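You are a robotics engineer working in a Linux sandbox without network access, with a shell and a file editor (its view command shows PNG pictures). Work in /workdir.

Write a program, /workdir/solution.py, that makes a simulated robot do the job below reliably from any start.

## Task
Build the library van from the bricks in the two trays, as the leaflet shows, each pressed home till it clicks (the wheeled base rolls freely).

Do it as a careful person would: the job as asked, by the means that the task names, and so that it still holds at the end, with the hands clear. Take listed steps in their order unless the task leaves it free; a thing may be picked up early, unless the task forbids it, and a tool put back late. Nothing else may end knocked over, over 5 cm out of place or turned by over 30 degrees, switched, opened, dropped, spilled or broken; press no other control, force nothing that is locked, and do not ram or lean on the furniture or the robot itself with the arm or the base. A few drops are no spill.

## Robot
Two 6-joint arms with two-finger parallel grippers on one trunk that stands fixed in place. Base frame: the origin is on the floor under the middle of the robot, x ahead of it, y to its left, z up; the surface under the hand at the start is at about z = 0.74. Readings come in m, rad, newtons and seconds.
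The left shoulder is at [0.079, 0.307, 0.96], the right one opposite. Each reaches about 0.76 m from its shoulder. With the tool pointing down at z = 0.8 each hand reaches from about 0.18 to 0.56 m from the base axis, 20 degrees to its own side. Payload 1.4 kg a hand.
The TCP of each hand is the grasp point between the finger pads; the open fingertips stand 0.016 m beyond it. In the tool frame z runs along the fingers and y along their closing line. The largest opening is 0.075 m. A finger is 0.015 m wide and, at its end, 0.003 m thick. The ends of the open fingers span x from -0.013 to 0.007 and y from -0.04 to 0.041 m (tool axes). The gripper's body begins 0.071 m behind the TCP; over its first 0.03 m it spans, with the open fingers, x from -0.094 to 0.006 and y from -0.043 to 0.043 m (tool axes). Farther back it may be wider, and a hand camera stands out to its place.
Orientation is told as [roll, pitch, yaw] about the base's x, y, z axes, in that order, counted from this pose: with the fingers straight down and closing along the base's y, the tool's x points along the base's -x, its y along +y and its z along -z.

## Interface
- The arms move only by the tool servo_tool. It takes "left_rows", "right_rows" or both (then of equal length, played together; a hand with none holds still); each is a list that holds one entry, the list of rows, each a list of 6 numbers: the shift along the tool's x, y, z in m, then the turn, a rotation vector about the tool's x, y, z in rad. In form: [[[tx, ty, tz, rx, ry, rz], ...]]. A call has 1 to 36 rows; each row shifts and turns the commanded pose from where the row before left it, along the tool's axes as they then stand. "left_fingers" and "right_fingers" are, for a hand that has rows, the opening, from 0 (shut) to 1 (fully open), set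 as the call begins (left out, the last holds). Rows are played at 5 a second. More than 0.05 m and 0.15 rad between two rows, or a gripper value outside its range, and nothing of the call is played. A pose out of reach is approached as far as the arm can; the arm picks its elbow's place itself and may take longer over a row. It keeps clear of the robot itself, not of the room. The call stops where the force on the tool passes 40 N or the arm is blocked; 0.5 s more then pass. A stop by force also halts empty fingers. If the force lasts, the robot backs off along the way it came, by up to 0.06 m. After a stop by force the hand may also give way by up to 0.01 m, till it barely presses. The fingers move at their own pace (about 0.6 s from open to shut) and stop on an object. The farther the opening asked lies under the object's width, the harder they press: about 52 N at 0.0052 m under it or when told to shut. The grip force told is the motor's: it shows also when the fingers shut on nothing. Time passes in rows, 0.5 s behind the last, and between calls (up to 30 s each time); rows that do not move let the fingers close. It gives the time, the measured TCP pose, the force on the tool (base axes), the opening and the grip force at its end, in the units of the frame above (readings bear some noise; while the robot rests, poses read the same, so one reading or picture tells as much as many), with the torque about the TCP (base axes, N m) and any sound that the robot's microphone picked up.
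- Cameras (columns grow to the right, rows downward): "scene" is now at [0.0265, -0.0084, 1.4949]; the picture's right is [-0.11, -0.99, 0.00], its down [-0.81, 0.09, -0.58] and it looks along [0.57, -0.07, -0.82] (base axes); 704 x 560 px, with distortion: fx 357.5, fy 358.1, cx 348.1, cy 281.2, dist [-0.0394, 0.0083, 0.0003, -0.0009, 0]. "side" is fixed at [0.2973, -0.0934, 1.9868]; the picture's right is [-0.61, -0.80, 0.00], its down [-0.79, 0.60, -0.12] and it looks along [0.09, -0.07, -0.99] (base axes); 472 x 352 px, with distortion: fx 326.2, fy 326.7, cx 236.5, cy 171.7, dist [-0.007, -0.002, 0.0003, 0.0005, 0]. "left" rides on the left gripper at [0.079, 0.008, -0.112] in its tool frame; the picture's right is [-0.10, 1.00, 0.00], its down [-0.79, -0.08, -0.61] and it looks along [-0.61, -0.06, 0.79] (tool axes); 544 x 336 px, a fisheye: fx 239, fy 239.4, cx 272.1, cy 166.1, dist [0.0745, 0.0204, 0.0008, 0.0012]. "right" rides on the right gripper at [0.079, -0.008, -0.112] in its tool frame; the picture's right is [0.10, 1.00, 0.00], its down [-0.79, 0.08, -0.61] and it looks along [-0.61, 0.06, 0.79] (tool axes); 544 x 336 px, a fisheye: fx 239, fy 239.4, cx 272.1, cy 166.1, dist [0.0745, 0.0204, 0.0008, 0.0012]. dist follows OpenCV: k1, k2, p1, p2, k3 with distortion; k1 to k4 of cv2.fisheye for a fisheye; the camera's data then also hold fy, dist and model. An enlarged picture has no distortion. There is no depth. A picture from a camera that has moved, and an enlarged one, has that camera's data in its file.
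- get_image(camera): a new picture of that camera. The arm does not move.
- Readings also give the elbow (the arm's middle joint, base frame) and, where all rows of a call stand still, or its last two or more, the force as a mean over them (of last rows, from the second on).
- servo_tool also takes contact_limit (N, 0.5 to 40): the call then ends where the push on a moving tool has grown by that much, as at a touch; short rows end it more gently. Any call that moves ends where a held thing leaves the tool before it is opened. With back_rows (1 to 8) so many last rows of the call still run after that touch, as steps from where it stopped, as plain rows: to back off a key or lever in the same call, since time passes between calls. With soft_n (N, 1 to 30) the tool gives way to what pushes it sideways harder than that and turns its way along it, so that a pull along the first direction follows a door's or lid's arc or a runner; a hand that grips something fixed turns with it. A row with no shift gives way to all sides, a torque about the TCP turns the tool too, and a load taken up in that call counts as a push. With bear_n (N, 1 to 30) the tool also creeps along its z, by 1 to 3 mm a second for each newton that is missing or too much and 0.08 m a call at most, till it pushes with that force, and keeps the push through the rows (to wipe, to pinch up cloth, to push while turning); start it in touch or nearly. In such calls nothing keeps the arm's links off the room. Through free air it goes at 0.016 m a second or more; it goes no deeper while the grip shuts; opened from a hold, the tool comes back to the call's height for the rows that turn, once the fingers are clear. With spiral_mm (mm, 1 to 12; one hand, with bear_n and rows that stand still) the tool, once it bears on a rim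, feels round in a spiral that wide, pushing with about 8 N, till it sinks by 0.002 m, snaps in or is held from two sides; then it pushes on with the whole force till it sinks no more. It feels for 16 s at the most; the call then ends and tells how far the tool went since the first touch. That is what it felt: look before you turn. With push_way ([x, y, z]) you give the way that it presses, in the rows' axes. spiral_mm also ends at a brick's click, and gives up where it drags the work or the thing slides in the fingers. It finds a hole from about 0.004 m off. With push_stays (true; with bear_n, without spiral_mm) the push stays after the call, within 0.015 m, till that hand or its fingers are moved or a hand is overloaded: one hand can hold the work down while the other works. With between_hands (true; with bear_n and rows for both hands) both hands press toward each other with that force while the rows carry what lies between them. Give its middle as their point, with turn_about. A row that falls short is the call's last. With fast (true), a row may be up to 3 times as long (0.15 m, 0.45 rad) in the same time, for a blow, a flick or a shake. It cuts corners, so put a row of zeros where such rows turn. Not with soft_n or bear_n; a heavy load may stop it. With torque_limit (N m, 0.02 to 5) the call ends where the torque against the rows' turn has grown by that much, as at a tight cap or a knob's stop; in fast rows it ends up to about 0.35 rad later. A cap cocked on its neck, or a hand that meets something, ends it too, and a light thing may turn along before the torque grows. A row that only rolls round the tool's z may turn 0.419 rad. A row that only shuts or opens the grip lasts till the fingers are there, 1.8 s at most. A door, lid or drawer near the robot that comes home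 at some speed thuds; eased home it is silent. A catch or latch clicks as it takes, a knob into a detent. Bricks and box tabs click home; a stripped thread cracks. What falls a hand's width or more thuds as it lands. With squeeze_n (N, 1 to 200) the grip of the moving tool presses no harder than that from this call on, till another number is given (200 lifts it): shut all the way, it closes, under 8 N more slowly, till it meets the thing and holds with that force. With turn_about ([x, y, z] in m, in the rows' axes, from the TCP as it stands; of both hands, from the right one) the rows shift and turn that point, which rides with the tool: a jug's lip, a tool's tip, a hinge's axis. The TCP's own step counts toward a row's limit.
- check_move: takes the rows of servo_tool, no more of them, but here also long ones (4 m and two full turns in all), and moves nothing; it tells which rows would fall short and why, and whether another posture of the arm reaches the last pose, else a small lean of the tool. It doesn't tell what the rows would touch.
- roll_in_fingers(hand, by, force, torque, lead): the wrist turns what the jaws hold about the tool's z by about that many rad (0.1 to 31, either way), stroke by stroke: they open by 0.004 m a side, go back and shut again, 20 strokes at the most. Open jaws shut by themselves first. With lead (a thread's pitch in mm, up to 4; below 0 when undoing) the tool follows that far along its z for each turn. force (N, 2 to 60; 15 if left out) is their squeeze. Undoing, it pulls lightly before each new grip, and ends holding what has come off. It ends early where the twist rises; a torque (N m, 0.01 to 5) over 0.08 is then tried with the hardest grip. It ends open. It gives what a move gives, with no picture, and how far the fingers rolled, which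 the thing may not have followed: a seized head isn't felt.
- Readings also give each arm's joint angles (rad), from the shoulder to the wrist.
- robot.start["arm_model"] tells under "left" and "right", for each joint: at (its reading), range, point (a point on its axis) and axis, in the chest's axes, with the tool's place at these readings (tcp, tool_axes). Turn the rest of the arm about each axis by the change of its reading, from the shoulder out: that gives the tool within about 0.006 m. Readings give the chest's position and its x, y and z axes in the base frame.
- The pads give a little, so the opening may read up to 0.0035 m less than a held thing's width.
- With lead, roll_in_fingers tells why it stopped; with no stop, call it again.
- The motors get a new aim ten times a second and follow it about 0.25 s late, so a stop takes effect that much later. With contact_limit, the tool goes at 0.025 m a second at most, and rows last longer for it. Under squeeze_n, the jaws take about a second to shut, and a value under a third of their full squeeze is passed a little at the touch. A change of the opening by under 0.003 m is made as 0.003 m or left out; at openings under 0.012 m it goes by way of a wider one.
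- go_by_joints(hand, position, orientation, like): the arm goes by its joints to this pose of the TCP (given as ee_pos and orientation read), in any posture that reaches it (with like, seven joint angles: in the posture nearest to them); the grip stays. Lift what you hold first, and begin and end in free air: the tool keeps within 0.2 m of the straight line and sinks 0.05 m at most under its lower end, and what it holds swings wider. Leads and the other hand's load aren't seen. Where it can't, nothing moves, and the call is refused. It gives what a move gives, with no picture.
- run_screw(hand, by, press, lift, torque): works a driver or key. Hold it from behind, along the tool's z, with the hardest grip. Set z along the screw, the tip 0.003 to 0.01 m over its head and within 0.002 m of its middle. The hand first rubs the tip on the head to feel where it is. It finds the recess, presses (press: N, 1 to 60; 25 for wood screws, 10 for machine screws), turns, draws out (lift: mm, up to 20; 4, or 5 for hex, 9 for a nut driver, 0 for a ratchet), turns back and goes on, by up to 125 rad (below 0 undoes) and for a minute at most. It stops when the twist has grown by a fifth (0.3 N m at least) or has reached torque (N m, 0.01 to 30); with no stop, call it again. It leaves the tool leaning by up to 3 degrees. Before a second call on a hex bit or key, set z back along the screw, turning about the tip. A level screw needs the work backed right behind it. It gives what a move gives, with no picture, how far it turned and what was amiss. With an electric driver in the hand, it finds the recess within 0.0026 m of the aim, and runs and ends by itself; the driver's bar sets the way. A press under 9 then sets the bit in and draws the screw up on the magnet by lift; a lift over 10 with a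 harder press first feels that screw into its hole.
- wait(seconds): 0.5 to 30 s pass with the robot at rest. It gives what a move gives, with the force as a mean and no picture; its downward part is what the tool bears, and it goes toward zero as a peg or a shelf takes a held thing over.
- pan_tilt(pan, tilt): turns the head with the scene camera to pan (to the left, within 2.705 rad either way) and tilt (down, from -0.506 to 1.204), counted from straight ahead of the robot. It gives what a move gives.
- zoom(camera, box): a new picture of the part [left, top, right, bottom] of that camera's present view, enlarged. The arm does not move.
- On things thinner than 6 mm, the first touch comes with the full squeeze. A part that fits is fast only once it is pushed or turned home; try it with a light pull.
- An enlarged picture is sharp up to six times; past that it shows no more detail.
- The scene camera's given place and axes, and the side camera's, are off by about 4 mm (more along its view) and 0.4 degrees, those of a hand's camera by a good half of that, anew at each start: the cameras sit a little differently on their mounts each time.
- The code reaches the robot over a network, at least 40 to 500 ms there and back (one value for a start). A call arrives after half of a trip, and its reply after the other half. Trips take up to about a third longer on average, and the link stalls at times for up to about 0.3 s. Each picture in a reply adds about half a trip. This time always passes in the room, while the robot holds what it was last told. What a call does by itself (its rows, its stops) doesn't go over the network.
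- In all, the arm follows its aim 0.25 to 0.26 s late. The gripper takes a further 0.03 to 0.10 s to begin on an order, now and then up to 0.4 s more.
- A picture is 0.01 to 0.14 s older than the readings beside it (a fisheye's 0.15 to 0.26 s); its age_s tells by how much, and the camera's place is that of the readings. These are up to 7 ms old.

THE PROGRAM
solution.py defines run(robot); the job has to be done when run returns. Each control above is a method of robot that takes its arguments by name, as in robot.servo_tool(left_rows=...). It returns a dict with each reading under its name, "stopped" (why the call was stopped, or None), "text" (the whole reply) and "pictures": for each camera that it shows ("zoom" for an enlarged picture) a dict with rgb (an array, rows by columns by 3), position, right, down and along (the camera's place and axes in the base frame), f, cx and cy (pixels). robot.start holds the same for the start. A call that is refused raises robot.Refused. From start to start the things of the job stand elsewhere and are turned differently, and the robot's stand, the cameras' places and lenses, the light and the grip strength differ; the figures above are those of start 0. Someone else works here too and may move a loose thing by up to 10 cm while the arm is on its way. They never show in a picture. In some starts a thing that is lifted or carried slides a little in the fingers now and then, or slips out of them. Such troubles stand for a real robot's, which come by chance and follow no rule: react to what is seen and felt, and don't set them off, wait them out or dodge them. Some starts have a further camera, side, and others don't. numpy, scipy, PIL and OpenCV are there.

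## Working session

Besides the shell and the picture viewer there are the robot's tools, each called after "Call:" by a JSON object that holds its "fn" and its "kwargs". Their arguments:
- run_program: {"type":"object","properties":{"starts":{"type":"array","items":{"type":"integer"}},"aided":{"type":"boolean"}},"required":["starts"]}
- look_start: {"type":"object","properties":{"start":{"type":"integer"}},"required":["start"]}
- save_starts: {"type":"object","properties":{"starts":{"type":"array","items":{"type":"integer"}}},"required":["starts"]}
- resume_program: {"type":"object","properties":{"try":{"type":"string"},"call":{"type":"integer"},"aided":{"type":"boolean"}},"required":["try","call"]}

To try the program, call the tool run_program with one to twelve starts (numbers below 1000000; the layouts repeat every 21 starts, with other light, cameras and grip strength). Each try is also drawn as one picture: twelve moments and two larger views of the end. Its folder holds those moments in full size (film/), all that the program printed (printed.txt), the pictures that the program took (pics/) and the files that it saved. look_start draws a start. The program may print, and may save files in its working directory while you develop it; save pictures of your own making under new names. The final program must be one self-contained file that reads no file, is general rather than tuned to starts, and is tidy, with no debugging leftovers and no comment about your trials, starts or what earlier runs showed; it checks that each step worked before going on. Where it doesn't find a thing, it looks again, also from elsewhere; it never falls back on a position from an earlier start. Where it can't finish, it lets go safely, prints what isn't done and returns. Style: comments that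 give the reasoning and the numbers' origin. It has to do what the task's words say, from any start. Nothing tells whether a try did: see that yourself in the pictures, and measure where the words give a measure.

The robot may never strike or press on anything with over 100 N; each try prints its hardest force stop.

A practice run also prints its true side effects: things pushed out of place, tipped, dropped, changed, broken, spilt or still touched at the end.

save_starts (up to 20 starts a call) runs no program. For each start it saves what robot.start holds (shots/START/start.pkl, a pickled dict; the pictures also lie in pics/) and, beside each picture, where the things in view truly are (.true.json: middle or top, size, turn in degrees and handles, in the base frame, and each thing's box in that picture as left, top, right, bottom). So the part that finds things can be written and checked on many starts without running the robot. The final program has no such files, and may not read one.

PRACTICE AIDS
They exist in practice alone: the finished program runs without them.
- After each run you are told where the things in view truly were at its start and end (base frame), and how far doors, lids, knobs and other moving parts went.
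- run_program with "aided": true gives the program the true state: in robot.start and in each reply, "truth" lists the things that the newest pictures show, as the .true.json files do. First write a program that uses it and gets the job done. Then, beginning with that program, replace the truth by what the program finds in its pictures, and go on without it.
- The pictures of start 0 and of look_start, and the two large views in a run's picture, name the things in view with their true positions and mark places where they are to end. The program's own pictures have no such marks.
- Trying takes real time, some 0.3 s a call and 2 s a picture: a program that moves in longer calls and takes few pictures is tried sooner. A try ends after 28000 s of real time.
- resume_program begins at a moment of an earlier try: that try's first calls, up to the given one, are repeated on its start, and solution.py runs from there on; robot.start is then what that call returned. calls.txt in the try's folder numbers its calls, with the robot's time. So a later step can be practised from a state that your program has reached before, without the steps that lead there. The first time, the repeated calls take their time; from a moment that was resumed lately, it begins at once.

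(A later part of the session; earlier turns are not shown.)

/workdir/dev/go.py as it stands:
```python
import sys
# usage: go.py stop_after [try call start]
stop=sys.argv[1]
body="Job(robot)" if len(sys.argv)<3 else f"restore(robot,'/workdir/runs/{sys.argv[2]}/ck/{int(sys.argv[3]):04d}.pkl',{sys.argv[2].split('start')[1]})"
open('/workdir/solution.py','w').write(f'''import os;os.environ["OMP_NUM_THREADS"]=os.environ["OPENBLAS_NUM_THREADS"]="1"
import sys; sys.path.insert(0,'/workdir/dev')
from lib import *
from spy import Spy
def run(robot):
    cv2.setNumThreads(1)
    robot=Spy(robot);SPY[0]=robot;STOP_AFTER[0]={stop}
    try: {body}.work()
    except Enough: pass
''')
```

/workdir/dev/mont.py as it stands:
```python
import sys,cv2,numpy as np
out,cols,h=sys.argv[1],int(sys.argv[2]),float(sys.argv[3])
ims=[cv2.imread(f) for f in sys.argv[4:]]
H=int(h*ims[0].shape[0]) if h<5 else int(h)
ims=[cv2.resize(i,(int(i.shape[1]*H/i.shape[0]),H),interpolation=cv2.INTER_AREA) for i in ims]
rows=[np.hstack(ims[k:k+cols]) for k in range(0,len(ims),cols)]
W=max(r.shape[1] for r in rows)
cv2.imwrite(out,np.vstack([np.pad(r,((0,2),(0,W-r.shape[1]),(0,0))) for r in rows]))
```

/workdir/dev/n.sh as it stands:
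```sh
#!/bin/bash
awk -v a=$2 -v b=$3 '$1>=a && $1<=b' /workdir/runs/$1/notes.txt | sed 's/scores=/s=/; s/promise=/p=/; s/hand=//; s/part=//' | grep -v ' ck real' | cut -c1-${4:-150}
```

```bash
cd /workdir && cat src/40_arm.py src/45_hand.py
```

```text
# ---------------------------------------------------------------------------
# Arms
# ---------------------------------------------------------------------------

FINGERS_DOWN = np.diag([-1.0, 1.0, -1.0])
JOINTS = [0, 1, 3, 4, 5, 6]         # the third of the seven readings is no joint
SHOULDER, WRIST = 1, [3, 4, 5]      # among those six

# The joints' figures (rad) come from moving each one slowly to and fro.
PRE_SLIDING = 2.5e-3    # travel over which a joint's friction builds up
RUN_UP = 0.018          # travel after which it slides steadily, and so stops where it is meant to
BACKLASH = np.array([3.7, 1.5, 0.3, 0.8, 2.0, 1.5]) * 1e-3      # half the play of each gear
# N m per rad, from how far the command has to lead for a given force.
STIFFNESS = np.array([80.0, 80.0, 80.0, 10.0, 10.0, 10.0])

# check_move shows where the arm would meet the robot itself: when it swings inward
# or folds its elbow past these angles, and when the camera, the back of the
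# gripper or the fingertips (tool's axes) come too near the trunk's upper corner.
INMOST_SWING, TIGHTEST_ELBOW = 1.26, 2.61
OUTERMOST = np.array([(0.09, 0, -0.11, 1), (-0.06, 0.06, -0.04, 1), (-0.06, -0.06, -0.04, 1), (0, 0, FINGERTIP, 1)]).T
TRUNK, TRUNK_MARGIN = np.array([[0.14], [0.5], [0.84]]), 0.03


class Trouble(Exception):
    """A step did not work out."""


class Rethink(Trouble):
    """A closer look has shown that a plan won't do; all is still where it is thought to be."""


class Linkage:
    """Forward and inverse kinematics from the robot's arm model."""

    def __init__(self, start, hand):
        model = start["arm_model"][hand]
        chest = np.array(start["chest position"]).round(2)
        self.at = np.array(model["at"])[JOINTS]
        self.limits = np.array(model["range"])[JOINTS]
        self.points = np.array(model["point"])[JOINTS] + chest
        self.axes = np.array([unit(model["axis"][joint]) for joint in JOINTS])
        self.tool = axes_pose(model["tool_axes"], np.array(model["tcp"]) + chest)
        # The last two axes cross in the wrist point, which lies in the plane of
        # the three parallel joints.
        self.wrist = self.points[4] + self.axes[4] * (self.axes[4] @ (self.points[5] - self.points[4]))
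        self.wrist_in_tool = apply(inverse(self.tool), self.wrist)
        self.outward = np.cross(self.axes[1], (0, 0, 1))
        self.upper = self.in_plane(self.points[2] - self.points[1])
        self.fore = self.in_plane(self.points[3] - self.points[2])
        self.straight = self.at[2] - np.angle(self.fore / self.upper)
        self.limits[0, 1], self.limits[2] = INMOST_SWING, (self.straight + 0.05, TIGHTEST_ELBOW)

    def in_plane(self, vector):
        """A vector of the arm's plane as a complex number whose angle grows with the joints'."""
        return vector[..., 2] + 1j * (vector @ self.outward)

    def stages(self, joints):
        """How these joint angles (one set or many) move each link, from the trunk to the tool."""
        frames = [np.eye(4)]
        for axis, point, angle in zip(self.axes, self.points, np.moveaxis(joints - self.at, -1, 0)):
            rotation = turns(axis, angle)
            frames.append(frames[-1] @ pose(rotation, point - rotation @ point))
        return frames

    def forward(self, joints):
        return self.stages(joints)[-1] @ self.tool

    def chain(self, joints):
        """The tool's pose, and each joint's axis and a point on it."""
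        *frames, last = self.stages(joints)
        return (last @ self.tool, np.array([frame[:3, :3] @ axis for frame, axis in zip(frames, self.axes)]),
                np.array([apply(frame, point) for frame, point in zip(frames, self.points)]))

    def jacobian(self, joints, in_tool):
        """Speed of a point that rides on the tool (rows 0-2) and its turn (rows 3-5) per joint."""
        tool, axes, points = self.chain(joints)
        return np.vstack([np.cross(axes, apply(tool, in_tool) - points).T, axes.T])

    def solve(self, tools):
        """Joint angles (elbow up, unlimited) for one pose or many; too far ones get a straight elbow."""
        origin, pitch_axis, rotations = self.points[0], self.axes[1], tools[..., :3, :3]
        wrist = rotations @ self.wrist_in_tool + tools[..., :3, 3] - origin
        swing = wrap(np.arctan2(wrist[..., 1], wrist[..., 0]) - math.atan2(self.outward[1], self.outward[0]))
        back = turns((0, 0, 1), -swing)
        change = back @ rotations @ self.tool[:3, :3].T
        roll_axis = change @ self.axes[5]
        sense = np.sign(np.cross(self.axes[4], self.axes[5]) @ pitch_axis)
        side = sense * (np.arcsin(np.clip(roll_axis @ pitch_axis, -1, 1)) - math.asin(self.axes[5] @ pitch_axis))
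        sideways = turns(self.axes[4], side)
        pitch = np.angle(self.in_plane(roll_axis) / self.in_plane(sideways @ self.axes[5]))
        pitched = turns(pitch_axis, pitch)
        rolled = np.swapaxes(pitched @ sideways, -1, -2) @ change @ self.axes[4]
        roll = np.arctan2(rolled @ np.cross(self.axes[5], self.axes[4]), rolled @ self.axes[4])
        span = self.in_plane((back @ wrist[..., None])[..., 0] + origin - self.points[1]
                             + pitched @ (self.points[3] - self.wrist))
        upper, fore = abs(self.upper), abs(self.fore)
        bend = np.arccos(np.clip((abs(span) ** 2 - upper ** 2 - fore ** 2) / (2 * upper * fore), -1, 1))
        shoulder = np.angle(span / (upper + fore * np.exp(1j * bend)) / self.upper)
        elbow = self.straight + bend - self.at[2]
        joints = self.at + np.stack([swing * self.axes[0][2], shoulder, elbow,
                                     pitch - shoulder - elbow, side, roll], -1)
        joints[..., [3, 5]] = wrap(joints[..., [3, 5]])
        return joints

    def slack(self, joints):
        """About how far (rad) the arm is from the end of a joint's range, from being stretched, or from the trunk."""
        ends = np.minimum(joints - self.limits[:, 0], self.limits[:, 1] - joints).min(-1)
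        beyond = np.maximum(np.abs(self.forward(joints)[..., :3, :] @ OUTERMOST) - TRUNK, 0)
        trunk = 4 * (np.linalg.norm(beyond, axis=-2).min(-1) - TRUNK_MARGIN)
        return np.min([ends, (joints[..., 2] - self.straight - 0.1) / 2, trunk], 0)

    def sway(self, joints):
        """How far the tool wanders by itself: an elbow that is bent by under 0.85 rad does not hold still."""
        return np.maximum(0, 0.85 - (joints[..., 2] - self.straight)) * 5 * MM

    def reach(self, point):
        """Level distance from the shoulder's upright axis."""
        return np.linalg.norm((point - self.points[0])[..., :2], axis=-1)

    def dead_band(self, joints):
        """How far a command leads a sliding joint: its friction, which grows with its load, over its stiffness."""
        tool = self.forward(joints)
        slant = np.linalg.norm(tool[:2, 2])
        return np.array([8.5, 5.5 + 44 * self.reach(tool[:3, 3]), 13.5 + 4 * slant,
                         12.8 + 9 * slant, 13.4, 11.5]) * 1e-3


class Arm:
    """One arm, driven joint by joint with the joints' friction and play allowed for."""

    def __init__(self, robot, hand, sounds):
        self.robot, self.name, self.sounds = robot, hand, sounds
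        self.link = Linkage(robot.start, hand)
        self.motors = np.array(robot.start[hand + "_joint angles"])[JOINTS]
        self.play = np.zeros(6)             # motor minus link
        self.aim = self.motors              # the commanded joint angles, as far as they are known
        self.read(robot.start)

    @property
    def joints(self):
        return self.motors - self.play

    def read(self, reply):
        motors = np.array(reply[self.name + "_joint angles"])[JOINTS]
        self.play = np.clip(self.play + motors - self.motors, -BACKLASH, BACKLASH)
        self.motors, self.stopped = motors, reply.get("stopped")
        self.force = np.array(reply[self.name + "_contact_force"])
        self.opening = reply[self.name + "_grip_width"]
        self.sounds += re.findall("click|pop", str(reply.get("heard")))
        if reply.get("heard"): note("HEARD", what=str(reply.get("heard")))

    def rows_to(self, aims):
        """Rows that lead the command through these joint angles."""
        rows, last = [], self.link.forward(self.aim)
        for aim in aims:
            step = twist_of(inverse(last) @ self.link.forward(aim))
            parts = math.ceil(max(np.linalg.norm(step[:3]) / 0.045, np.linalg.norm(step[3:]) / 0.135, 1e-6))
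            for part in range(1, parts + 1):
                tool = self.link.forward(self.aim + (aim - self.aim) * part / parts)
                rows.append([float(x) for x in twist_of(inverse(last) @ tool)])
                last = tool
            self.aim = np.array(aim)
        return rows

    def command(self, aims, fingers=None):
        """Play these commands. A stop leaves the command near the arm, and is a Trouble."""
        rows = self.rows_to(aims)
        options = {} if fingers is None else {self.name + "_fingers": float(np.clip(fingers / FULL_OPENING, 0, 1))}
        for first in range(0, len(rows), 36):
            try:
                self.read(self.robot.servo_tool(**{self.name + "_rows": [rows[first:first + 36]]}, **options))
            except self.robot.Refused as refusal:
                self.stopped = str(refusal)
            if self.stopped:
                self.aim = self.motors
                note("STOPPED", why=self.stopped)
                raise Trouble(f"the {self.name} arm was stopped: {self.stopped}")

    def set_fingers(self, opening):
        self.command([self.aim] * 4, opening)

    def follow(self, path, fingers=None, free=True):
        """Go through these joint angles, each command ahead by the joint's play and dead band.

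        At the end the commands fall back into the middle of their bands, where the joints stay put.
        """
        joints, play, lead = self.joints, self.play, self.aim - self.motors
        aims, run = [], np.zeros(6)
        for point in np.clip(path, *self.link.limits.T):
            step, band = point - joints, self.link.dead_band(point)
            lead = np.clip(lead + step / PRE_SLIDING * band, -band, band)
            play = np.clip(play + step / PRE_SLIDING * 2 * BACKLASH, -BACKLASH, BACKLASH)
            run = np.where(step * run < 0, 0, run) + step
            joints = point
            aims.append(point + play + lead)
        self.command(aims + [aims[-1]] * 2 + [joints + play], fingers)
        # Where a joint slid freely, its rest tells where the command truly was.
        slid = np.abs(run) > 0.7 * RUN_UP
        self.play = np.where(slid, play, self.play)
        miss = self.motors - (joints + play)
        if free:
            self.aim = self.aim + slid * miss * np.clip(np.abs(miss) / 0.016, 0.25, 1)

    def settle(self, goal, ways, fingers=None):
        """Bring joints to the goal with a run-up in the given ways (+1 or -1; 0 stays as it is)."""
        start = self.joints
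        goal = np.where(ways == 0, start, goal)
        back = goal - ways * np.maximum(RUN_UP, (goal - start) * ways)
        self.follow(joint_path(start, back) + [back] + list(np.linspace(back, goal, 5)[1:]), fingers)


def eased(count):
    """Shares of a way that starts and ends slowly."""
    return (1 - np.cos(np.linspace(0, math.pi, count + 1)[1:])) / 2


def joint_path(start, *stations):
    path = []
    for goal in stations:
        path += [start + (goal - start) * t for t in eased(int(np.abs(goal - start).max() / 0.1) + 2)]
        start = goal
    return path


class Hand(Arm):
    """An arm with its camera, which teaches it where it truly is.

    The errors are: offset and gain of each joint's reading, a shift and a turn of
    the whole arm, and a shift and a turn of the tool against the last joint.
    """

    ERROR_SPREAD = np.r_[[0.04] * 6, 0.01, 0.02, 0.02, 0.02, 0.01, 0.005,
                         0.015, 0.008, 0.008, 0.01, 0.02, 0.01, [0.001] * 3, [0.004] * 3]
    USUAL = np.array([0, 0.8, 1.3, 1.0, 1.57, 0])       # where the gains have no effect
    UNEXPLAINED = np.r_[[0.8 * MM] * 3, [0.3 * DEG] * 3]    # what this model leaves over in a look

    def __init__(self, robot, hand, sounds):
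        super().__init__(robot, hand, sounds)
        self.lens = robot.start["pictures"][hand]
        self.mount = inverse(self.link.forward(self.joints)) @ camera_pose(self.lens)
        self.sightings = []                 # the last ones of the van and of other parts, 20 of each
        self.set_errors(np.zeros(24))
        self.held = self.hold = None        # the part in the fingers and its pose in the tool's axes
        self.taken_at = None                # the tool's pose when it took that part
        self.hold_score = 0.0               # how well the last picture agreed with the hold

    def set_errors(self, errors):
        self.errors = errors
        self.offsets, self.gains = errors[:6], errors[6:12]
        self.footing = shift(*self.link.points[0]) @ pose_of(errors[12:18]) @ shift(*-self.link.points[0])
        self.flange = pose_of(errors[18:])

    def true_joints(self, joints):
        return joints + self.offsets + self.gains * (joints - self.USUAL)

    def tool_at(self, joints):
        return self.footing @ self.link.forward(self.true_joints(joints)) @ self.flange

    @property
    def tool(self):
        return self.tool_at(self.joints)

    def joints_for(self, tools):
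        """Joint readings that put the tool at this pose, or at each of these."""
        true = self.link.solve(inverse(self.footing) @ tools @ inverse(self.flange))
        return (true - self.offsets + self.gains * self.USUAL) / (1 + self.gains)

    def slack(self, tools):
        return self.link.slack(self.joints_for(tools))

    def learn(self, seen, of_van, expected, vagueness, key):
        """Take in that a thing lying flat near `expected` was seen at `seen`.

        vagueness: how far its x, y and yaw may be from the expected ones.
        Sightings with the same key are of one thing that has not moved.
        """
        others, alike = ([old for old in self.sightings if old[0] == group] for group in (not of_van, of_van))
        newest = (of_van, self.joints, inverse(self.tool) @ seen, expected, vagueness, key)
        self.sightings = others + alike[-19:] + [newest]
        things = {}
        for *_, vagueness, key in self.sightings:
            things.setdefault(key, (24 + 3 * len(things), vagueness))
        spread = np.concatenate([self.ERROR_SPREAD] + [vagueness for _, vagueness in things.values()])
        values = np.r_[self.errors, np.zeros(3 * len(things))]
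        for step in range(3):
            normal, pull = np.diag(spread ** -2.0), -values / spread ** 2
            for _, joints, in_tool, expected, _, key in self.sightings:
                first = things[key][0]
                tool, axes, points = self.link.chain(self.true_joints(joints))
                tool = self.footing @ tool @ self.flange
                found, (x, y, yaw) = tool @ in_tool, values[first:first + 3]
                truth = shift(x, y) @ turned(expected, yaw)
                miss = np.r_[found[:3, 3] - truth[:3, 3], turn_vector(found[:3, :3] @ truth[:3, :3].T)]
                rates = np.zeros((6, len(values)))
                rates[:, :6] = np.vstack([np.cross(axes, found[:3, 3] - apply(self.footing, points)).T, axes.T])
                rates[:, 6:12] = rates[:, :6] * (joints - self.USUAL)
                for column, frame in ((12, shift(*self.link.points[0])), (18, tool)):
                    rates[:3, column:column + 3] = rates[3:, column + 3:column + 6] = frame[:3, :3]
                    rates[:3, column + 3:column + 6] = np.cross(frame[:3, :3].T, found[:3, 3] - frame[:3, 3]).T
                rates[[0, 1, 5], [first, first + 1, first + 2]] = -1
                weights = self.UNEXPLAINED ** -2.0
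                if step:    # a sighting that fits badly counts for less
                    weights = weights / (1 + (miss ** 2 @ weights) / 25)
                normal += rates.T @ (rates * weights[:, None])
                pull -= rates.T @ (weights * miss)
            values = values + np.linalg.solve(normal, pull)
            self.set_errors(values[:24])
        return self.tool @ in_tool

    def command(self, aims, fingers=None):
        super().command(aims, fingers)
        if self.held and self.opening < NOTHING_HELD:
            raise Trouble(f"the {self.held} is not in the fingers")

    def look(self, points, margin=0.0):
        """An enlarged picture that shows these points with a margin (m) around them."""
        camera = self.tool @ self.mount
        local = apply(inverse(camera), points)
        pixels = lens_pixels(self.lens, local)
        size = np.array(self.lens["rgb"].shape[1::-1])
        # 46 pixels make the sixfold enlargement, past which there is no more detail.
        half = np.ptp(pixels, axis=0).max() / 2 + margin * self.lens["f"] / np.linalg.norm(local.mean(0))
        half = np.clip(half, 46, 120)
        middle = np.clip((pixels.min(0) + pixels.max(0)) / 2, half, size - half)
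        box = [int(x) for x in np.r_[middle - half, middle + half]]
        return Picture(self.robot.zoom(camera=self.name, box=box)["pictures"]["zoom"], camera)

    def finger_screens(self):
        return make_fingers(self.opening).solids.moved(self.tool)

    def find_own_fingers(self):
        """Correct the camera's place on its mount by where it sees the open fingers; False if it can't tell.

        The place is least sure along the view, which shows in how far apart the fingers look.
        """
        fingers = make_fingers(self.opening)
        picture = self.look(apply(self.tool, fingers.edges[:, :3]), 5 * MM)
        sight = unit(apply(self.tool, (0, 0, FINGERTIP)) - picture.eye)
        guesses = search(picture, fingers, [shift(*sight * far * MM) @ self.tool for far in range(-14, 15, 2)],
                         7 * MM, lying=False)
        fit = max((refine(picture, fingers, guess, [5 * MM] * 3 + [0.003] * 3, 1.5 * MM, prior=self.tool)
                   for _, guess in guesses[:5]), key=lambda fit: fit.score)
        note("fingers", hand=self.name, score=fit.score, miss=inverse(self.tool) @ fit.frame, picture=picture,
             shapes=[(fingers, fit.frame)])
        if fit.score > 0.28:    # one finger alone scores about 0.2
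            self.mount = inverse(fit.frame) @ picture.camera
        return fit.score > 0.28

    def glide(self, tool, step=0.008, **options):
        """Go there in a straight line, as far as the arm reaches."""
        start = self.tool
        way, rotation = tool[:3, 3] - start[:3, 3], turn_vector(tool[:3, :3] @ start[:3, :3].T)
        count = int(max(np.linalg.norm(way) / step, np.linalg.norm(rotation) / 0.08)) + 2
        path = self.joints_for(np.array([pose(turn(rotation * t) @ start[:3, :3], start[:3, 3] + way * t)
                                         for t in eased(count)]))
        self.follow(path, **options)

    def poise(self, tool, bound_for, fingers=None):
        """Settle at a pose, each joint coming from the side that it will go on from."""
        goal = self.joints_for(tool)
        if self.link.slack(goal) < 0:
            raise Rethink(f"the {self.name} arm does not reach that far")
        # A joint that has no part in it always comes from the same side, so that its play stays the same.
        ways = np.where(self.joints_for(bound_for) > goal - 0.002, 1, -1)
        self.settle(goal, ways, fingers)

    def touch(self, point, drop):
        """Lower a point that rides on the tool by the shoulder alone, so that it ends with a light push."""
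        aim = self.aim.copy()
        lever = -self.link.jacobian(self.true_joints(self.joints), point)[2, SHOULDER]
        aim[SHOULDER] = self.motors[SHOULDER] + drop / lever + self.link.dead_band(self.joints)[SHOULDER] + 0.006
        self.command(list(np.linspace(self.aim, aim, 8)[1:]) + [aim])

    def presses(self, point, forces):
        """Push straight down with that point, by each of these forces in turn."""
        touching = self.aim.copy()
        per_newton = -self.link.jacobian(self.true_joints(self.joints), point)[2] / STIFFNESS
        for force in forces:
            pushing = touching + force * per_newton
            with contextlib.suppress(Trouble):      # a part that snaps home can jolt the arm into a stop
                self.command(list(np.linspace(self.aim, pushing, 9)[1:]) + [pushing] * 4)
            note("  press", n=force, force=self.force)
            yield force
            if self.stopped:
                return

    def relax(self):
        """Take the push away. The joints spring back as it goes, so this takes two rounds."""
        for share in (0.8, 1):
            self.command(list(np.linspace(self.aim, self.aim + share * (self.motors - self.aim), 5)[1:]))
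```

```bash
cd /workdir && cat dev/spy.py dev/lib.py; cat runs/056_start184/printed.txt | head -12; sed -n 1,621p runs/056_start184/calls.txt | awk '{printf "%s:%s:%s ", $1,$2,substr($4,1,2)} NF>4{printf "[%s]", $0} END{print ""}' | tail -c 3500; ls runs/056_start184/pics | grep png | tail -70 | tr '\n' ' '
```

```text
"""dev only: logs every call and reply"""
import pickle,time,numpy as np
class Spy:
    def __init__(s,robot):
        s._r=robot;s.start=robot.start;s.Refused=robot.Refused;s.log=[];s._f=open('log.pkl','ab');s.n=0
        s._put(('start',{},s._strip(robot.start)))
    def _strip(s,r):
        o={k:v for k,v in r.items() if k!='pictures'}
        o['pictures']={c:{k:v for k,v in p.items() if k!='rgb'} for c,p in r.get('pictures',{}).items()}
        return o
    def _put(s,x): pickle.dump(x,s._f);s._f.flush()
    def note(s,tag,**k): s._put(('note',tag,k))
    def __getattr__(s,name):
        f=getattr(s._r,name)
        def g(**k):
            s.n+=1
            r=f(**k);s.last=r;s._put((name,k,s._strip(r)));return r
        return g
def load(d):
    o=[]
    with open(d+'/log.pkl','rb') as f:
        while 1:
            try:o.append(pickle.load(f))
            except EOFError:return o
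import glob as _g
for _f in sorted(_g.glob('/workdir/src/*.py')): exec(compile(open(_f).read(),_f,'exec'))
np.set_printoptions(precision=3,suppress=True,linewidth=170)
import os as _os
_N=[0];SPY=[None];VERBOSE=[True]
def _ts(T):
    t=twist_of(T);return '['+' '.join('%.1f'%v for v in np.r_[t[:3]*1e3,t[3:]/DEG])+']'
def note(tag,picture=None,shapes=(),screens=None,keep=None,**k):
    n=SPY[0].n if SPY[0] else 0
    if keep is not None:
        with open('keep.pkl','ab') as o: _pk.dump(dict(n=n,tag=tag,keep=keep,k=k,camera=picture.camera,frames=[f for _,f in shapes]),o)
    def f(v):
        if isinstance(v,np.ndarray): return _ts(v) if v.shape==(4,4) else '['+' '.join('%.3g'%x for x in v.ravel())+']'
        return '%.3g'%v if isinstance(v,float) else str(v)
    with open('notes.txt','a') as o: print(n,tag,*[f'{a}={f(v)}' for a,v in k.items()],file=o)
    if picture is not None:
        _os.makedirs('fits',exist_ok=True);im=picture.rgb[:,:,::-1].copy()
        for i,(shape,frame) in enumerate(shapes):
            e=visible_edges(picture,shape,frame,screens[i] if isinstance(screens,list) else screens)
            for u in picture.project(apply(frame,e[:,:3]))[0]:
                if abs(u).max()<5000: cv2.circle(im,(int(u[0]*16),int(u[1]*16)),12,[(0,0,255),(255,0,255),(255,100,0)][i%3],-1,cv2.LINE_AA,4)
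        for c,w in(((255,255,255),3),((0,0,0),1)): cv2.putText(im,f'{n} {tag}',(4,16),0,.55,c,w,cv2.LINE_AA)
        _N[0]+=1;cv2.imwrite(f'fits/{n:04d}.jpg',im,[cv2.IMWRITE_JPEG_QUALITY,80])
import pickle as _pk,time as _time
STOP_AFTER=[99];T0=_time.time()
class Enough(Exception): pass
_SLOTS=[s for st in LEAFLET for s in st]
def checkpoint(job):
    n=SPY[0].n;_os.makedirs('ck',exist_ok=True)
    idx=lambda p: None if p is None else job.parts.index(p)
    S=dict(hands=[{k:v for k,v in h.__dict__.items() if k not in('robot','held','sounds','link')} for h in job.hands],held=[idx(h.held) for h in job.hands],
        parts=job.parts,van=idx(job.van),furniture=job.furniture,mounted=[_SLOTS.index(s) for s in job.mounted],site=job.site,builder=job.builder and job.hands.index(job.builder),n=n,
        rest={k:v for k,v in job.__dict__.items() if k not in('robot','hands','parts','van','furniture','mounted','site','builder','failures')})
    _pk.dump(S,open(f'ck/{n:04d}.pkl','wb'));note('ck',real=int(_time.time()-T0),cpu=int(_time.process_time()),mounted=len(job.mounted))
    if len(job.mounted)>=STOP_AFTER[0]: raise Enough()
def restore(robot,path,start):
    S=_pk.load(open(path,'rb'));robot.start=_pk.load(open(f'/workdir/shots/{start%21}/start.pkl','rb'))
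    job=Job(robot);job.parts=S['parts'];job.van=job.parts[S['van']];job.furniture=S['furniture'];job.mounted=[_SLOTS[i] for i in S['mounted']];job.site=S['site']
    for h,d,i in zip(job.hands,S['hands'],S['held']): d.pop('link',0);h.__dict__.update(d);h.held=None if i is None else job.parts[i]
    for p in job.parts: p.shape=SHAPES[p.kind]
    for s in job.mounted: job.van.shape=job.van.shape.joined(SHAPES[s.kind],s.frame)
    job.builder=None if S['builder'] is None else job.hands[S['builder']];job.__dict__.update(S['rest']);robot.n=S['n']
    if 'checked' not in S['rest']: job.sounds=[];job.checked=len(job.mounted)
    for h in job.hands: h.sounds=job.sounds
    return job
Starting the step anew: the right arm was stopped: stopped in row 12 (right hand): the force on the tool passed its limit at 41 N (the readings are from after the stop); the commanded pose is now the measured one.
Starting the step anew: the right arm was stopped: stopped in row 13 (right hand): the force on the tool passed its limit at 40 N (the readings are from after the stop); the commanded pose is now the measured one.
Starting the step anew: the right arm was stopped: stopped in row 12 (right hand): the force on the tool passed its limit at 42 N (the readings are from after the stop); the commanded pose is now the measured one.
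Starting the step anew: the right arm was stopped: stopped in row 13 (right hand): the force on the tool passed its limit at 41 N (the readings are from after the stop); the commanded pose is now the measured one.
Starting the step anew: the right arm was stopped: stopped in row 12 (right hand): the force on the tool passed its limit at 41 N (the readings are from after the stop); the commanded pose is now the measured one.
Starting the step anew: the right arm was stopped: stopped in row 13 (right hand): the force on the tool passed its limit at 42 N (the readings are from after the stop); the commanded pose is now the measured one.
Starting the step anew: the right arm was stopped: stopped in row 13 (right hand): the force on the tool passed its limit at 41 N (the readings are from after the stop); the commanded pose is now the measured one.
Starting the step anew: the blue brick 1x2 is not where it was.
Starting the step anew: the black base is not where it was.
Not done: the blue brick 1x2 at (-0.5, 0) is not mounted.
Not done: the green brick 1x2 at (-2.5, 0) is not mounted.
Not done: the purple brick 1x2 at (-1.5, 0) is not mounted.
:zo 362:718.8:se 363:719.0:zo 364:722.1:se 365:722.4:zo 366:725.6:se 367:725.8:zo 368:728.9:se 369:729.2:zo 370:732.3:se 371:732.6:zo 372:735.7:se 373:735.9:zo 374:738.7:se 375:741.8:se 376:742.1:zo 377:744.0:se 378:745.5:se 379:745.8:zo 380:747.9:se 381:750.7:se 382:750.9:zo 383:756.4:se 384:756.6:zo 385:759.7:se 386:760.0:zo 387:763.0:se 388:763.2:zo 389:766.0:se 390:767.8:se 391:770.2:se 392:770.4:zo 393:778.8:se 394:780.3:se 395:780.6:zo 396:783.5:se 397:785.4:se 398:788.1:se 399:788.4:zo 400:791.3:se 401:791.6:zo 402:794.6:se 403:794.8:zo 404:797.8:se 405:798.1:zo 406:801.0:se 407:802.7:se 408:805.1:se 409:805.4:zo 410:813.9:se 411:817.2:se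 412:817.5:zo 413:817.9:zo 414:821.7:se 415:821.9:zo 416:825.0:se 417:825.3:zo 418:828.2:se 419:828.5:zo 420:831.6:se 421:831.9:zo 422:835.0:se 423:835.2:zo 424:838.4:se 425:838.6:zo 426:841.7:se 427:842.0:zo 428:845.1:se 429:845.4:zo 430:848.0:se 431:851.2:se 432:851.5:zo 433:853.4:se 434:855.0:se 435:855.4:zo 436:857.4:se 437:860.2:se 438:860.5:zo 439:862.8:se 440:863.0:zo 441:866.3:se 442:866.6:zo 443:869.2:se 444:871.6:se 445:874.8:se 446:876.3:se 447:877.9:se 448:880.1:se 449:887.6:se 450:892.4:se 451:892.7:zo 452:895.7:se 453:895.9:zo 454:899.1:se 455:899.3:zo 456:902.3:se 457:902.6:zo 458:905.3:se 459:907.1:se 460:909.5:se 461:909.7:zo 462:913.7:se 463:913.9:zo 464:916.9:se 465:918.7:se 466:921.5:se 467:921.7:zo 468:927.6:se 469:934.7:se 470:935.0:zo 471:938.0:se 472:938.3:zo 473:941.2:se 474:941.5:zo 475:944.4:se 476:946.1:se 477:948.5:se 478:948.8:zo 479:952.4:se 480:952.7:zo 481:953.1:zo 482:956.9:se 483:957.1:zo 484:960.1:se 485:960.3:zo 486:963.5:se 487:963.7:zo 488:966.4:se 489:969.6:se 490:969.9:zo 491:973.4:se 492:973.6:zo 493:975.5:se 494:977.1:se 495:977.4:zo 496:979.8:se 497:982.5:se 498:982.8:zo 499:985.2:se 500:985.5:zo 501:988.8:se 502:989.1:zo 503:992.5:se 504:992.7:zo 505:995.5:se 506:997.9:se 507:1001.1:se 508:1004.2:se 509:1007.4:se 510:1009.0:se 511:1010.6:se 512:1012.8:se 513:1014.6:se 514:1014.8:zo 515:1018.2:se 516:1018.5:zo 517:1021.3:se 518:1023.6:se 519:1026.8:se 520:1030.0:se 521:1033.2:se 522:1034.8:se 523:1036.4:se 524:1038.6:se 525:1040.4:se 526:1040.7:zo 527:1044.1:se 528:1044.4:zo 529:1047.8:se 530:1048.1:zo 531:1050.7:se 532:1053.0:se 533:1056.2:se 534:1059.4:se 535:1062.6:se 536:1064.1:se 537:1065.7:se 538:1067.8:se 539:1079.0:se 540:1081.6:se 541:1081.8:zo 542:1084.9:se 543:1085.1:zo 544:1088.1:se 545:1088.3:zo 546:1091.1:se 547:1092.9:se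 548:1095.3:se 549:1095.5:zo 550:1104.0:se 551:1106.2:se 552:1106.5:zo 553:1109.8:se 554:1112.2:se 555:1114.4:se 556:1114.7:zo 557:1118.2:se 558:1120.6:se 559:1122.9:se 560:1123.2:zo 561:1126.5:se 562:1128.8:se 563:1131.1:se 564:1131.4:zo 565:1134.8:se 566:1137.3:se 567:1139.5:se 568:1139.7:zo 569:1143.0:se 570:1145.4:se 571:1147.5:se 572:1147.8:zo 573:1151.2:se 574:1153.6:se 575:1155.7:se 576:1155.9:zo 577:1159.4:se 578:1161.8:se 579:1169.9:se 580:1171.7:se 581:1172.0:zo 582:1176.1:se 583:1177.9:se 584:1180.6:se 585:1180.9:zo 586:1181.5:zo 587:1183.5:se 588:1186.3:se 589:1190.9:se 590:1192.1:pa 591:1192.4:zo 592:1192.8:zo 593:1193.2:zo 594:1193.6:zo 595:1194.0:zo 596:1194.4:zo 597:1194.8:zo 598:1195.1:zo 599:1212.4:se 600:1212.7:zo 601:1216.3:se 602:1216.6:zo 603:1220.0:se 604:1220.2:zo 605:1223.5:se 606:1225.2:se 607:1227.7:se 608:1228.0:zo 609:1236.7:se 610:1238.1:se 611:1238.3:zo 612:1241.6:se 613:1243.4:se 614:1246.2:se 615:1246.4:zo 616:1250.0:se 617:1250.3:zo 618:1251.1:zo 619:1253.9:se 620:1256.6:se 621:1261.5:se 
465_zoom.png 467_zoom.png 469_zoom.png 471_zoom.png 473_zoom.png 475_zoom.png 477_zoom.png 480_zoom.png 483_zoom.png 486_zoom.png 488_zoom.png 490_zoom.png 500_zoom.png 502_zoom.png 504_zoom.png 506_zoom.png 510_zoom.png 512_zoom.png 517_zoom.png 520_zoom.png 522_zoom.png 524_zoom.png 528_zoom.png 530_zoom.png 531_zoom.png 533_zoom.png 535_zoom.png 537_zoom.png 541_zoom.png 543_zoom.png 546_zoom.png 549_zoom.png 551_zoom.png 553_zoom.png 555_zoom.png 565_zoom.png 568_zoom.png 578_zoom.png 580_zoom.png 582_zoom.png 594_zoom.png 596_zoom.png 598_zoom.png 602_zoom.png 605_zoom.png 609_zoom.png 613_zoom.png 617_zoom.png 622_zoom.png 626_zoom.png 630_zoom.png 635_zoom.png 639_zoom.png 640_zoom.png 645_zoom.png 646_zoom.png 647_zoom.png 648_zoom.png 649_zoom.png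 650_zoom.png 651_zoom.png 652_zoom.png 655_zoom.png 657_zoom.png 659_zoom.png 663_zoom.png 666_zoom.png 670_zoom.png 672_zoom.png 673_zoom.png 
```

```bash
cd /workdir && python dev/go.py 8 && nproc
```

```text
2
```

Call:
{"fn": "run_program", "kwargs": {"starts": [184]}}

```text
start 184: the program ran to its end; ended at 1120 s after 572 calls; force stops 0; side effects: none; picture: runs/057_start184/film.png
truly, at the start (base frame, m): black wheeled base middle [0.534, -0.041, 0.758], turned 73.0 degrees; teal two-by-four brick middle [0.604, -0.231, 0.752], turned 96.0 degrees; teal two-by-four brick middle [0.444, -0.198, 0.752], turned 51.0 degrees; teal two-by-four brick middle [0.453, 0.207, 0.758], turned 64.0 degrees; teal two-by-four sloped brick middle [0.664, -0.168, 0.752], turned -172.0 degrees; red one-by-two brick middle [0.659, 0.029, 0.752], turned 22.0 degrees; yellow one-by-two brick middle [0.403, 0.125, 0.758], turned 164.0 degrees; blue one-by-two brick middle [0.635, 0.195, 0.758], turned -94.0 degrees; green one-by-two brick middle [0.539, -0.519, 0.758], turned 91.0 degrees; purple one-by-two brick middle [0.359, -0.108, 0.752], turned -73.0 degrees; orange one-by-two brick middle [0.491, 0.429, 0.752], turned 44.0 degrees; white one-by-two window frame middle [0.411, -0.518, 0.767], turned -171.0 degrees; white one-by-two window frame middle [0.646, -0.387, 0.767], turned 82.0 degrees; white one-by-four window frame middle [0.521, -0.18, 0.761], turned -148.0 degrees; white one-by-four window frame middle [0.342, -0.207, 0.761], turned 172.0 degrees; teal two-by-four building plate middle [0.316, 0.139, 0.745], turned 81.0 degrees
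truly, at the end (base frame, m): black wheeled base middle [0.39, -0.175, 0.758], turned -70.0 degrees; teal two-by-four brick middle [0.396, -0.19, 0.784], turned 20.0 degrees; teal two-by-four brick middle [0.364, -0.15, 0.784], turned 110.0 degrees; teal two-by-four brick middle [0.394, -0.139, 0.784], turned 110.0 degrees; teal two-by-four sloped brick middle [0.407, -0.22, 0.784], turned -70.0 degrees; red one-by-two brick middle [0.376, -0.137, 0.803], turned 20.0 degrees; yellow one-by-two brick middle [0.382, -0.152, 0.803], turned 20.0 degrees; blue one-by-two brick middle [0.387, -0.167, 0.803], turned 20.0 degrees; green one-by-two brick middle [0.376, -0.137, 0.822], turned 21.0 degrees; purple one-by-two brick middle [0.328, -0.073, 0.752], turned -120.0 degrees; orange one-by-two brick middle [0.491, 0.429, 0.752], turned 44.0 degrees; white one-by-two window frame middle [0.411, -0.518, 0.767], turned -171.0 degrees; white one-by-two window frame middle [0.646, -0.387, 0.767], turned 82.0 degrees; white one-by-four window frame middle [0.493, -0.148, 0.761], turned 14.0 degrees; white one-by-four window frame middle [0.45, -0.343, 0.767], turned 1.0 degrees; teal two-by-four building plate middle [0.316, 0.139, 0.745], turned 81.0 degrees
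Starting the step anew: the teal brick 2x4 is not where it was.
```

```bash
cd /workdir && python dev/build.py && cat > dev/callpics.py <<'E'
import sys,os,re
# usage: callpics.py try first last  -> lists calls with durations and their pictures
d='/workdir/runs/'+sys.argv[1]
calls=[l.split() for l in open(d+'/calls.txt')]
pics=sorted([p for p in os.listdir(d+'/pics') if p.endswith('zoom.png')],key=lambda p:int(p.split('_')[0]))
zooms=[int(c[0]) for c in calls if c[3]=='zoom']
m=dict(zip(zooms[::-1],pics[::-1]))
if __name__=='__main__':
    print(len(zooms),len(pics))
    last=0
    for c in calls:
        n,t=int(c[0]),float(c[1])
        if int(sys.argv[2])<=n<=int(sys.argv[3]): print(f"{n}:{c[3][:2]}:{t-last:.1f}"+(f"({m[n].split('_')[0]})" if n in m else ''),end=' ')
        last=t
E
python dev/callpics.py 056_start184 355 590; echo; bash dev/n.sh 057_start184 0 600 | grep -E "MOUNT|press|HEARD|SEATED|FINISH|LATCHED|MISSED|STUCK|STOPPED" | cut -c1-130
```

```text
/workdir/solution.py 2829 lines
243 243
355:zo:0.4(400) 356:se:3.8 357:zo:0.2(402) 358:se:3.1 359:zo:0.3(404) 360:se:2.5 361:zo:0.3(406) 362:se:3.1 363:zo:0.2(408) 364:se:3.1 365:zo:0.3(410) 366:se:3.2 367:zo:0.2(412) 368:se:3.1 369:zo:0.3(414) 370:se:3.1 371:zo:0.3(416) 372:se:3.1 373:zo:0.2(418) 374:se:2.8 375:se:3.1 376:zo:0.3(421) 377:se:1.9 378:se:1.5 379:zo:0.3(425) 380:se:2.1 381:se:2.8 382:zo:0.2(428) 383:se:5.5 384:zo:0.2(430) 385:se:3.1 386:zo:0.3(432) 387:se:3.0 388:zo:0.2(434) 389:se:2.8 390:se:1.8 391:se:2.4 392:zo:0.2(438) 393:se:8.4 394:se:1.5 395:zo:0.3(441) 396:se:2.9 397:se:1.9 398:se:2.7 399:zo:0.3(446) 400:se:2.9 401:zo:0.3(448) 402:se:3.0 403:zo:0.2(450) 404:se:3.0 405:zo:0.3(452) 406:se:2.9 407:se:1.7 408:se:2.4 409:zo:0.3(456) 410:se:8.5 411:se:3.3 412:zo:0.3(459) 413:zo:0.4(460) 414:se:3.8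 415:zo:0.2(462) 416:se:3.1 417:zo:0.3(465) 418:se:2.9 419:zo:0.3(467) 420:se:3.1 421:zo:0.3(469) 422:se:3.1 423:zo:0.2(471) 424:se:3.2 425:zo:0.2(473) 426:se:3.1 427:zo:0.3(475) 428:se:3.1 429:zo:0.3(477) 430:se:2.6 431:se:3.2 432:zo:0.3(480) 433:se:1.9 434:se:1.6 435:zo:0.4(483) 436:se:2.0 437:se:2.8 438:zo:0.3(486) 439:se:2.3 440:zo:0.2(488) 441:se:3.3 442:zo:0.3(490) 443:se:2.6 444:se:2.4 445:se:3.2 446:se:1.5 447:se:1.6 448:se:2.2 449:se:7.5 450:se:4.8 451:zo:0.3(500) 452:se:3.0 453:zo:0.2(502) 454:se:3.2 455:zo:0.2(504) 456:se:3.0 457:zo:0.3(506) 458:se:2.7 459:se:1.8 460:se:2.4 461:zo:0.2(510) 462:se:4.0 463:zo:0.2(512) 464:se:3.0 465:se:1.8 466:se:2.8 467:zo:0.2(517) 468:se:5.9 469:se:7.1 470:zo:0.3(520) 471:se:3.0 472:zo:0.3(522) 473:se:2.9 474:zo:0.3(524) 475:se:2.9 476:se:1.7 477:se:2.4 478:zo:0.3(528) 479:se:3.6 480:zo:0.3(530) 481:zo:0.4(531) 482:se:3.8 483:zo:0.2(533) 484:se:3.0 485:zo:0.2(535) 486:se:3.2 487:zo:0.2(537) 488:se:2.7 489:se:3.2 490:zo:0.3(541) 491:se:3.5 492:zo:0.2(543) 493:se:1.9 494:se:1.6 495:zo:0.3(546) 496:se:2.4 497:se:2.7 498:zo:0.3(549) 499:se:2.4 500:zo:0.3(551) 501:se:3.3 502:zo:0.3(553) 503:se:3.4 504:zo:0.2(555) 505:se:2.8 506:se:2.4 507:se:3.2 508:se:3.1 509:se:3.2 510:se:1.6 511:se:1.6 512:se:2.2 513:se:1.8 514:zo:0.2(565) 515:se:3.4 516:zo:0.3(568) 517:se:2.8 518:se:2.3 519:se:3.2 520:se:3.2 521:se:3.2 522:se:1.6 523:se:1.6 524:se:2.2 525:se:1.8 526:zo:0.3(578) 527:se:3.4 528:zo:0.3(580) 529:se:3.4 530:zo:0.3(582) 531:se:2.6 532:se:2.3 533:se:3.2 534:se:3.2 535:se:3.2 536:se:1.5 537:se:1.6 538:se:2.1 539:se:11.2 540:se:2.6 541:zo:0.2(594) 542:se:3.1 543:zo:0.2(596) 544:se:3.0 545:zo:0.2(598) 546:se:2.8 547:se:1.8 548:se:2.4 549:zo:0.2(602) 550:se:8.5 551:se:2.2 552:zo:0.3(605) 553:se:3.3 554:se:2.4 555:se:2.2 556:zo:0.3(609) 557:se:3.5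 558:se:2.4 559:se:2.3 560:zo:0.3(613) 561:se:3.3 562:se:2.3 563:se:2.3 564:zo:0.3(617) 565:se:3.4 566:se:2.5 567:se:2.2 568:zo:0.2(622) 569:se:3.3 570:se:2.4 571:se:2.1 572:zo:0.3(626) 573:se:3.4 574:se:2.4 575:se:2.1 576:zo:0.2(630) 577:se:3.5 578:se:2.4 579:se:8.1 580:se:1.8 581:zo:0.3(635) 582:se:4.1 583:se:1.8 584:se:2.7 585:zo:0.3(639) 586:zo:0.6(640) 587:se:2.0 588:se:2.8 589:se:4.6 590:pa:1.2 
114 MOUNT slot=teal brick 2x4 at (-2, -1)
143 HEARD what=click
143   press n=27 force=[-0.2 1.1 25.8]
147 SEATED
150 LATCHED left=0
178 MOUNT slot=teal brick 2x4 at (-2, 1)
197 HEARD what=click
197   press n=27 force=[-0.8 -1 24.9]
201 SEATED
204 LATCHED left=0
232 MOUNT slot=teal brick 2x4 at (1, 0)
253 HEARD what=click
253   press n=27 force=[-2.2 -0.7 25]
257 SEATED
260 LATCHED left=0
304 MOUNT slot=teal slope 2x4 at (3, 0)
323 HEARD what=click
323   press n=27 force=[-1.9 -0.7 25.5]
327 SEATED
330 LATCHED left=0
361 MOUNT slot=red brick 1x2 at (-2.5, 0)
376 HEARD what=click
376   press n=9 force=[-1.4 -0.3 8.7]
380 SEATED
383 LATCHED left=0
412 MOUNT slot=yellow brick 1x2 at (-1.5, 0)
445   press n=9 force=[-3.5 -0.3 10.5]
449 SEATED
452 FINISH slot=yellow brick 1x2 at (-1.5, 0) at=[0.0 0.0 39.6 127.3 127.3 0.0] opening=0.013
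457 HEARD what=click
459   press n=9 force=[-2.5 -1.5 11.3]
462 LATCHED left=0
494 MOUNT slot=blue brick 1x2 at (-0.5, 0)
516 HEARD what=click
516   press n=9 force=[-2.2 -0.9 7.8]
520 SEATED
521 HEARD what=pop, click
523 LATCHED left=0
536 MOUNT slot=green brick 1x2 at (-2.5, 0)
565 HEARD what=click
565   press n=9 force=[-1.5 -1.5 8.2]
569 SEATED
572 LATCHED left=0
```

```bash
cd /workdir && d=runs/056_start184/pics; python dev/mont.py /tmp/m.png 4 0.8 $d/421_zoom.png $d/428_zoom.png $d/477_zoom.png $d/480_zoom.png $d/483_zoom.png $d/486_zoom.png $d/490_zoom.png $d/531_zoom.png $d/537_zoom.png $d/541_zoom.png $d/543_zoom.png $d/546_zoom.png $d/549_zoom.png $d/555_zoom.png $d/565_zoom.png $d/605_zoom.png
```

```text
(no output)
```

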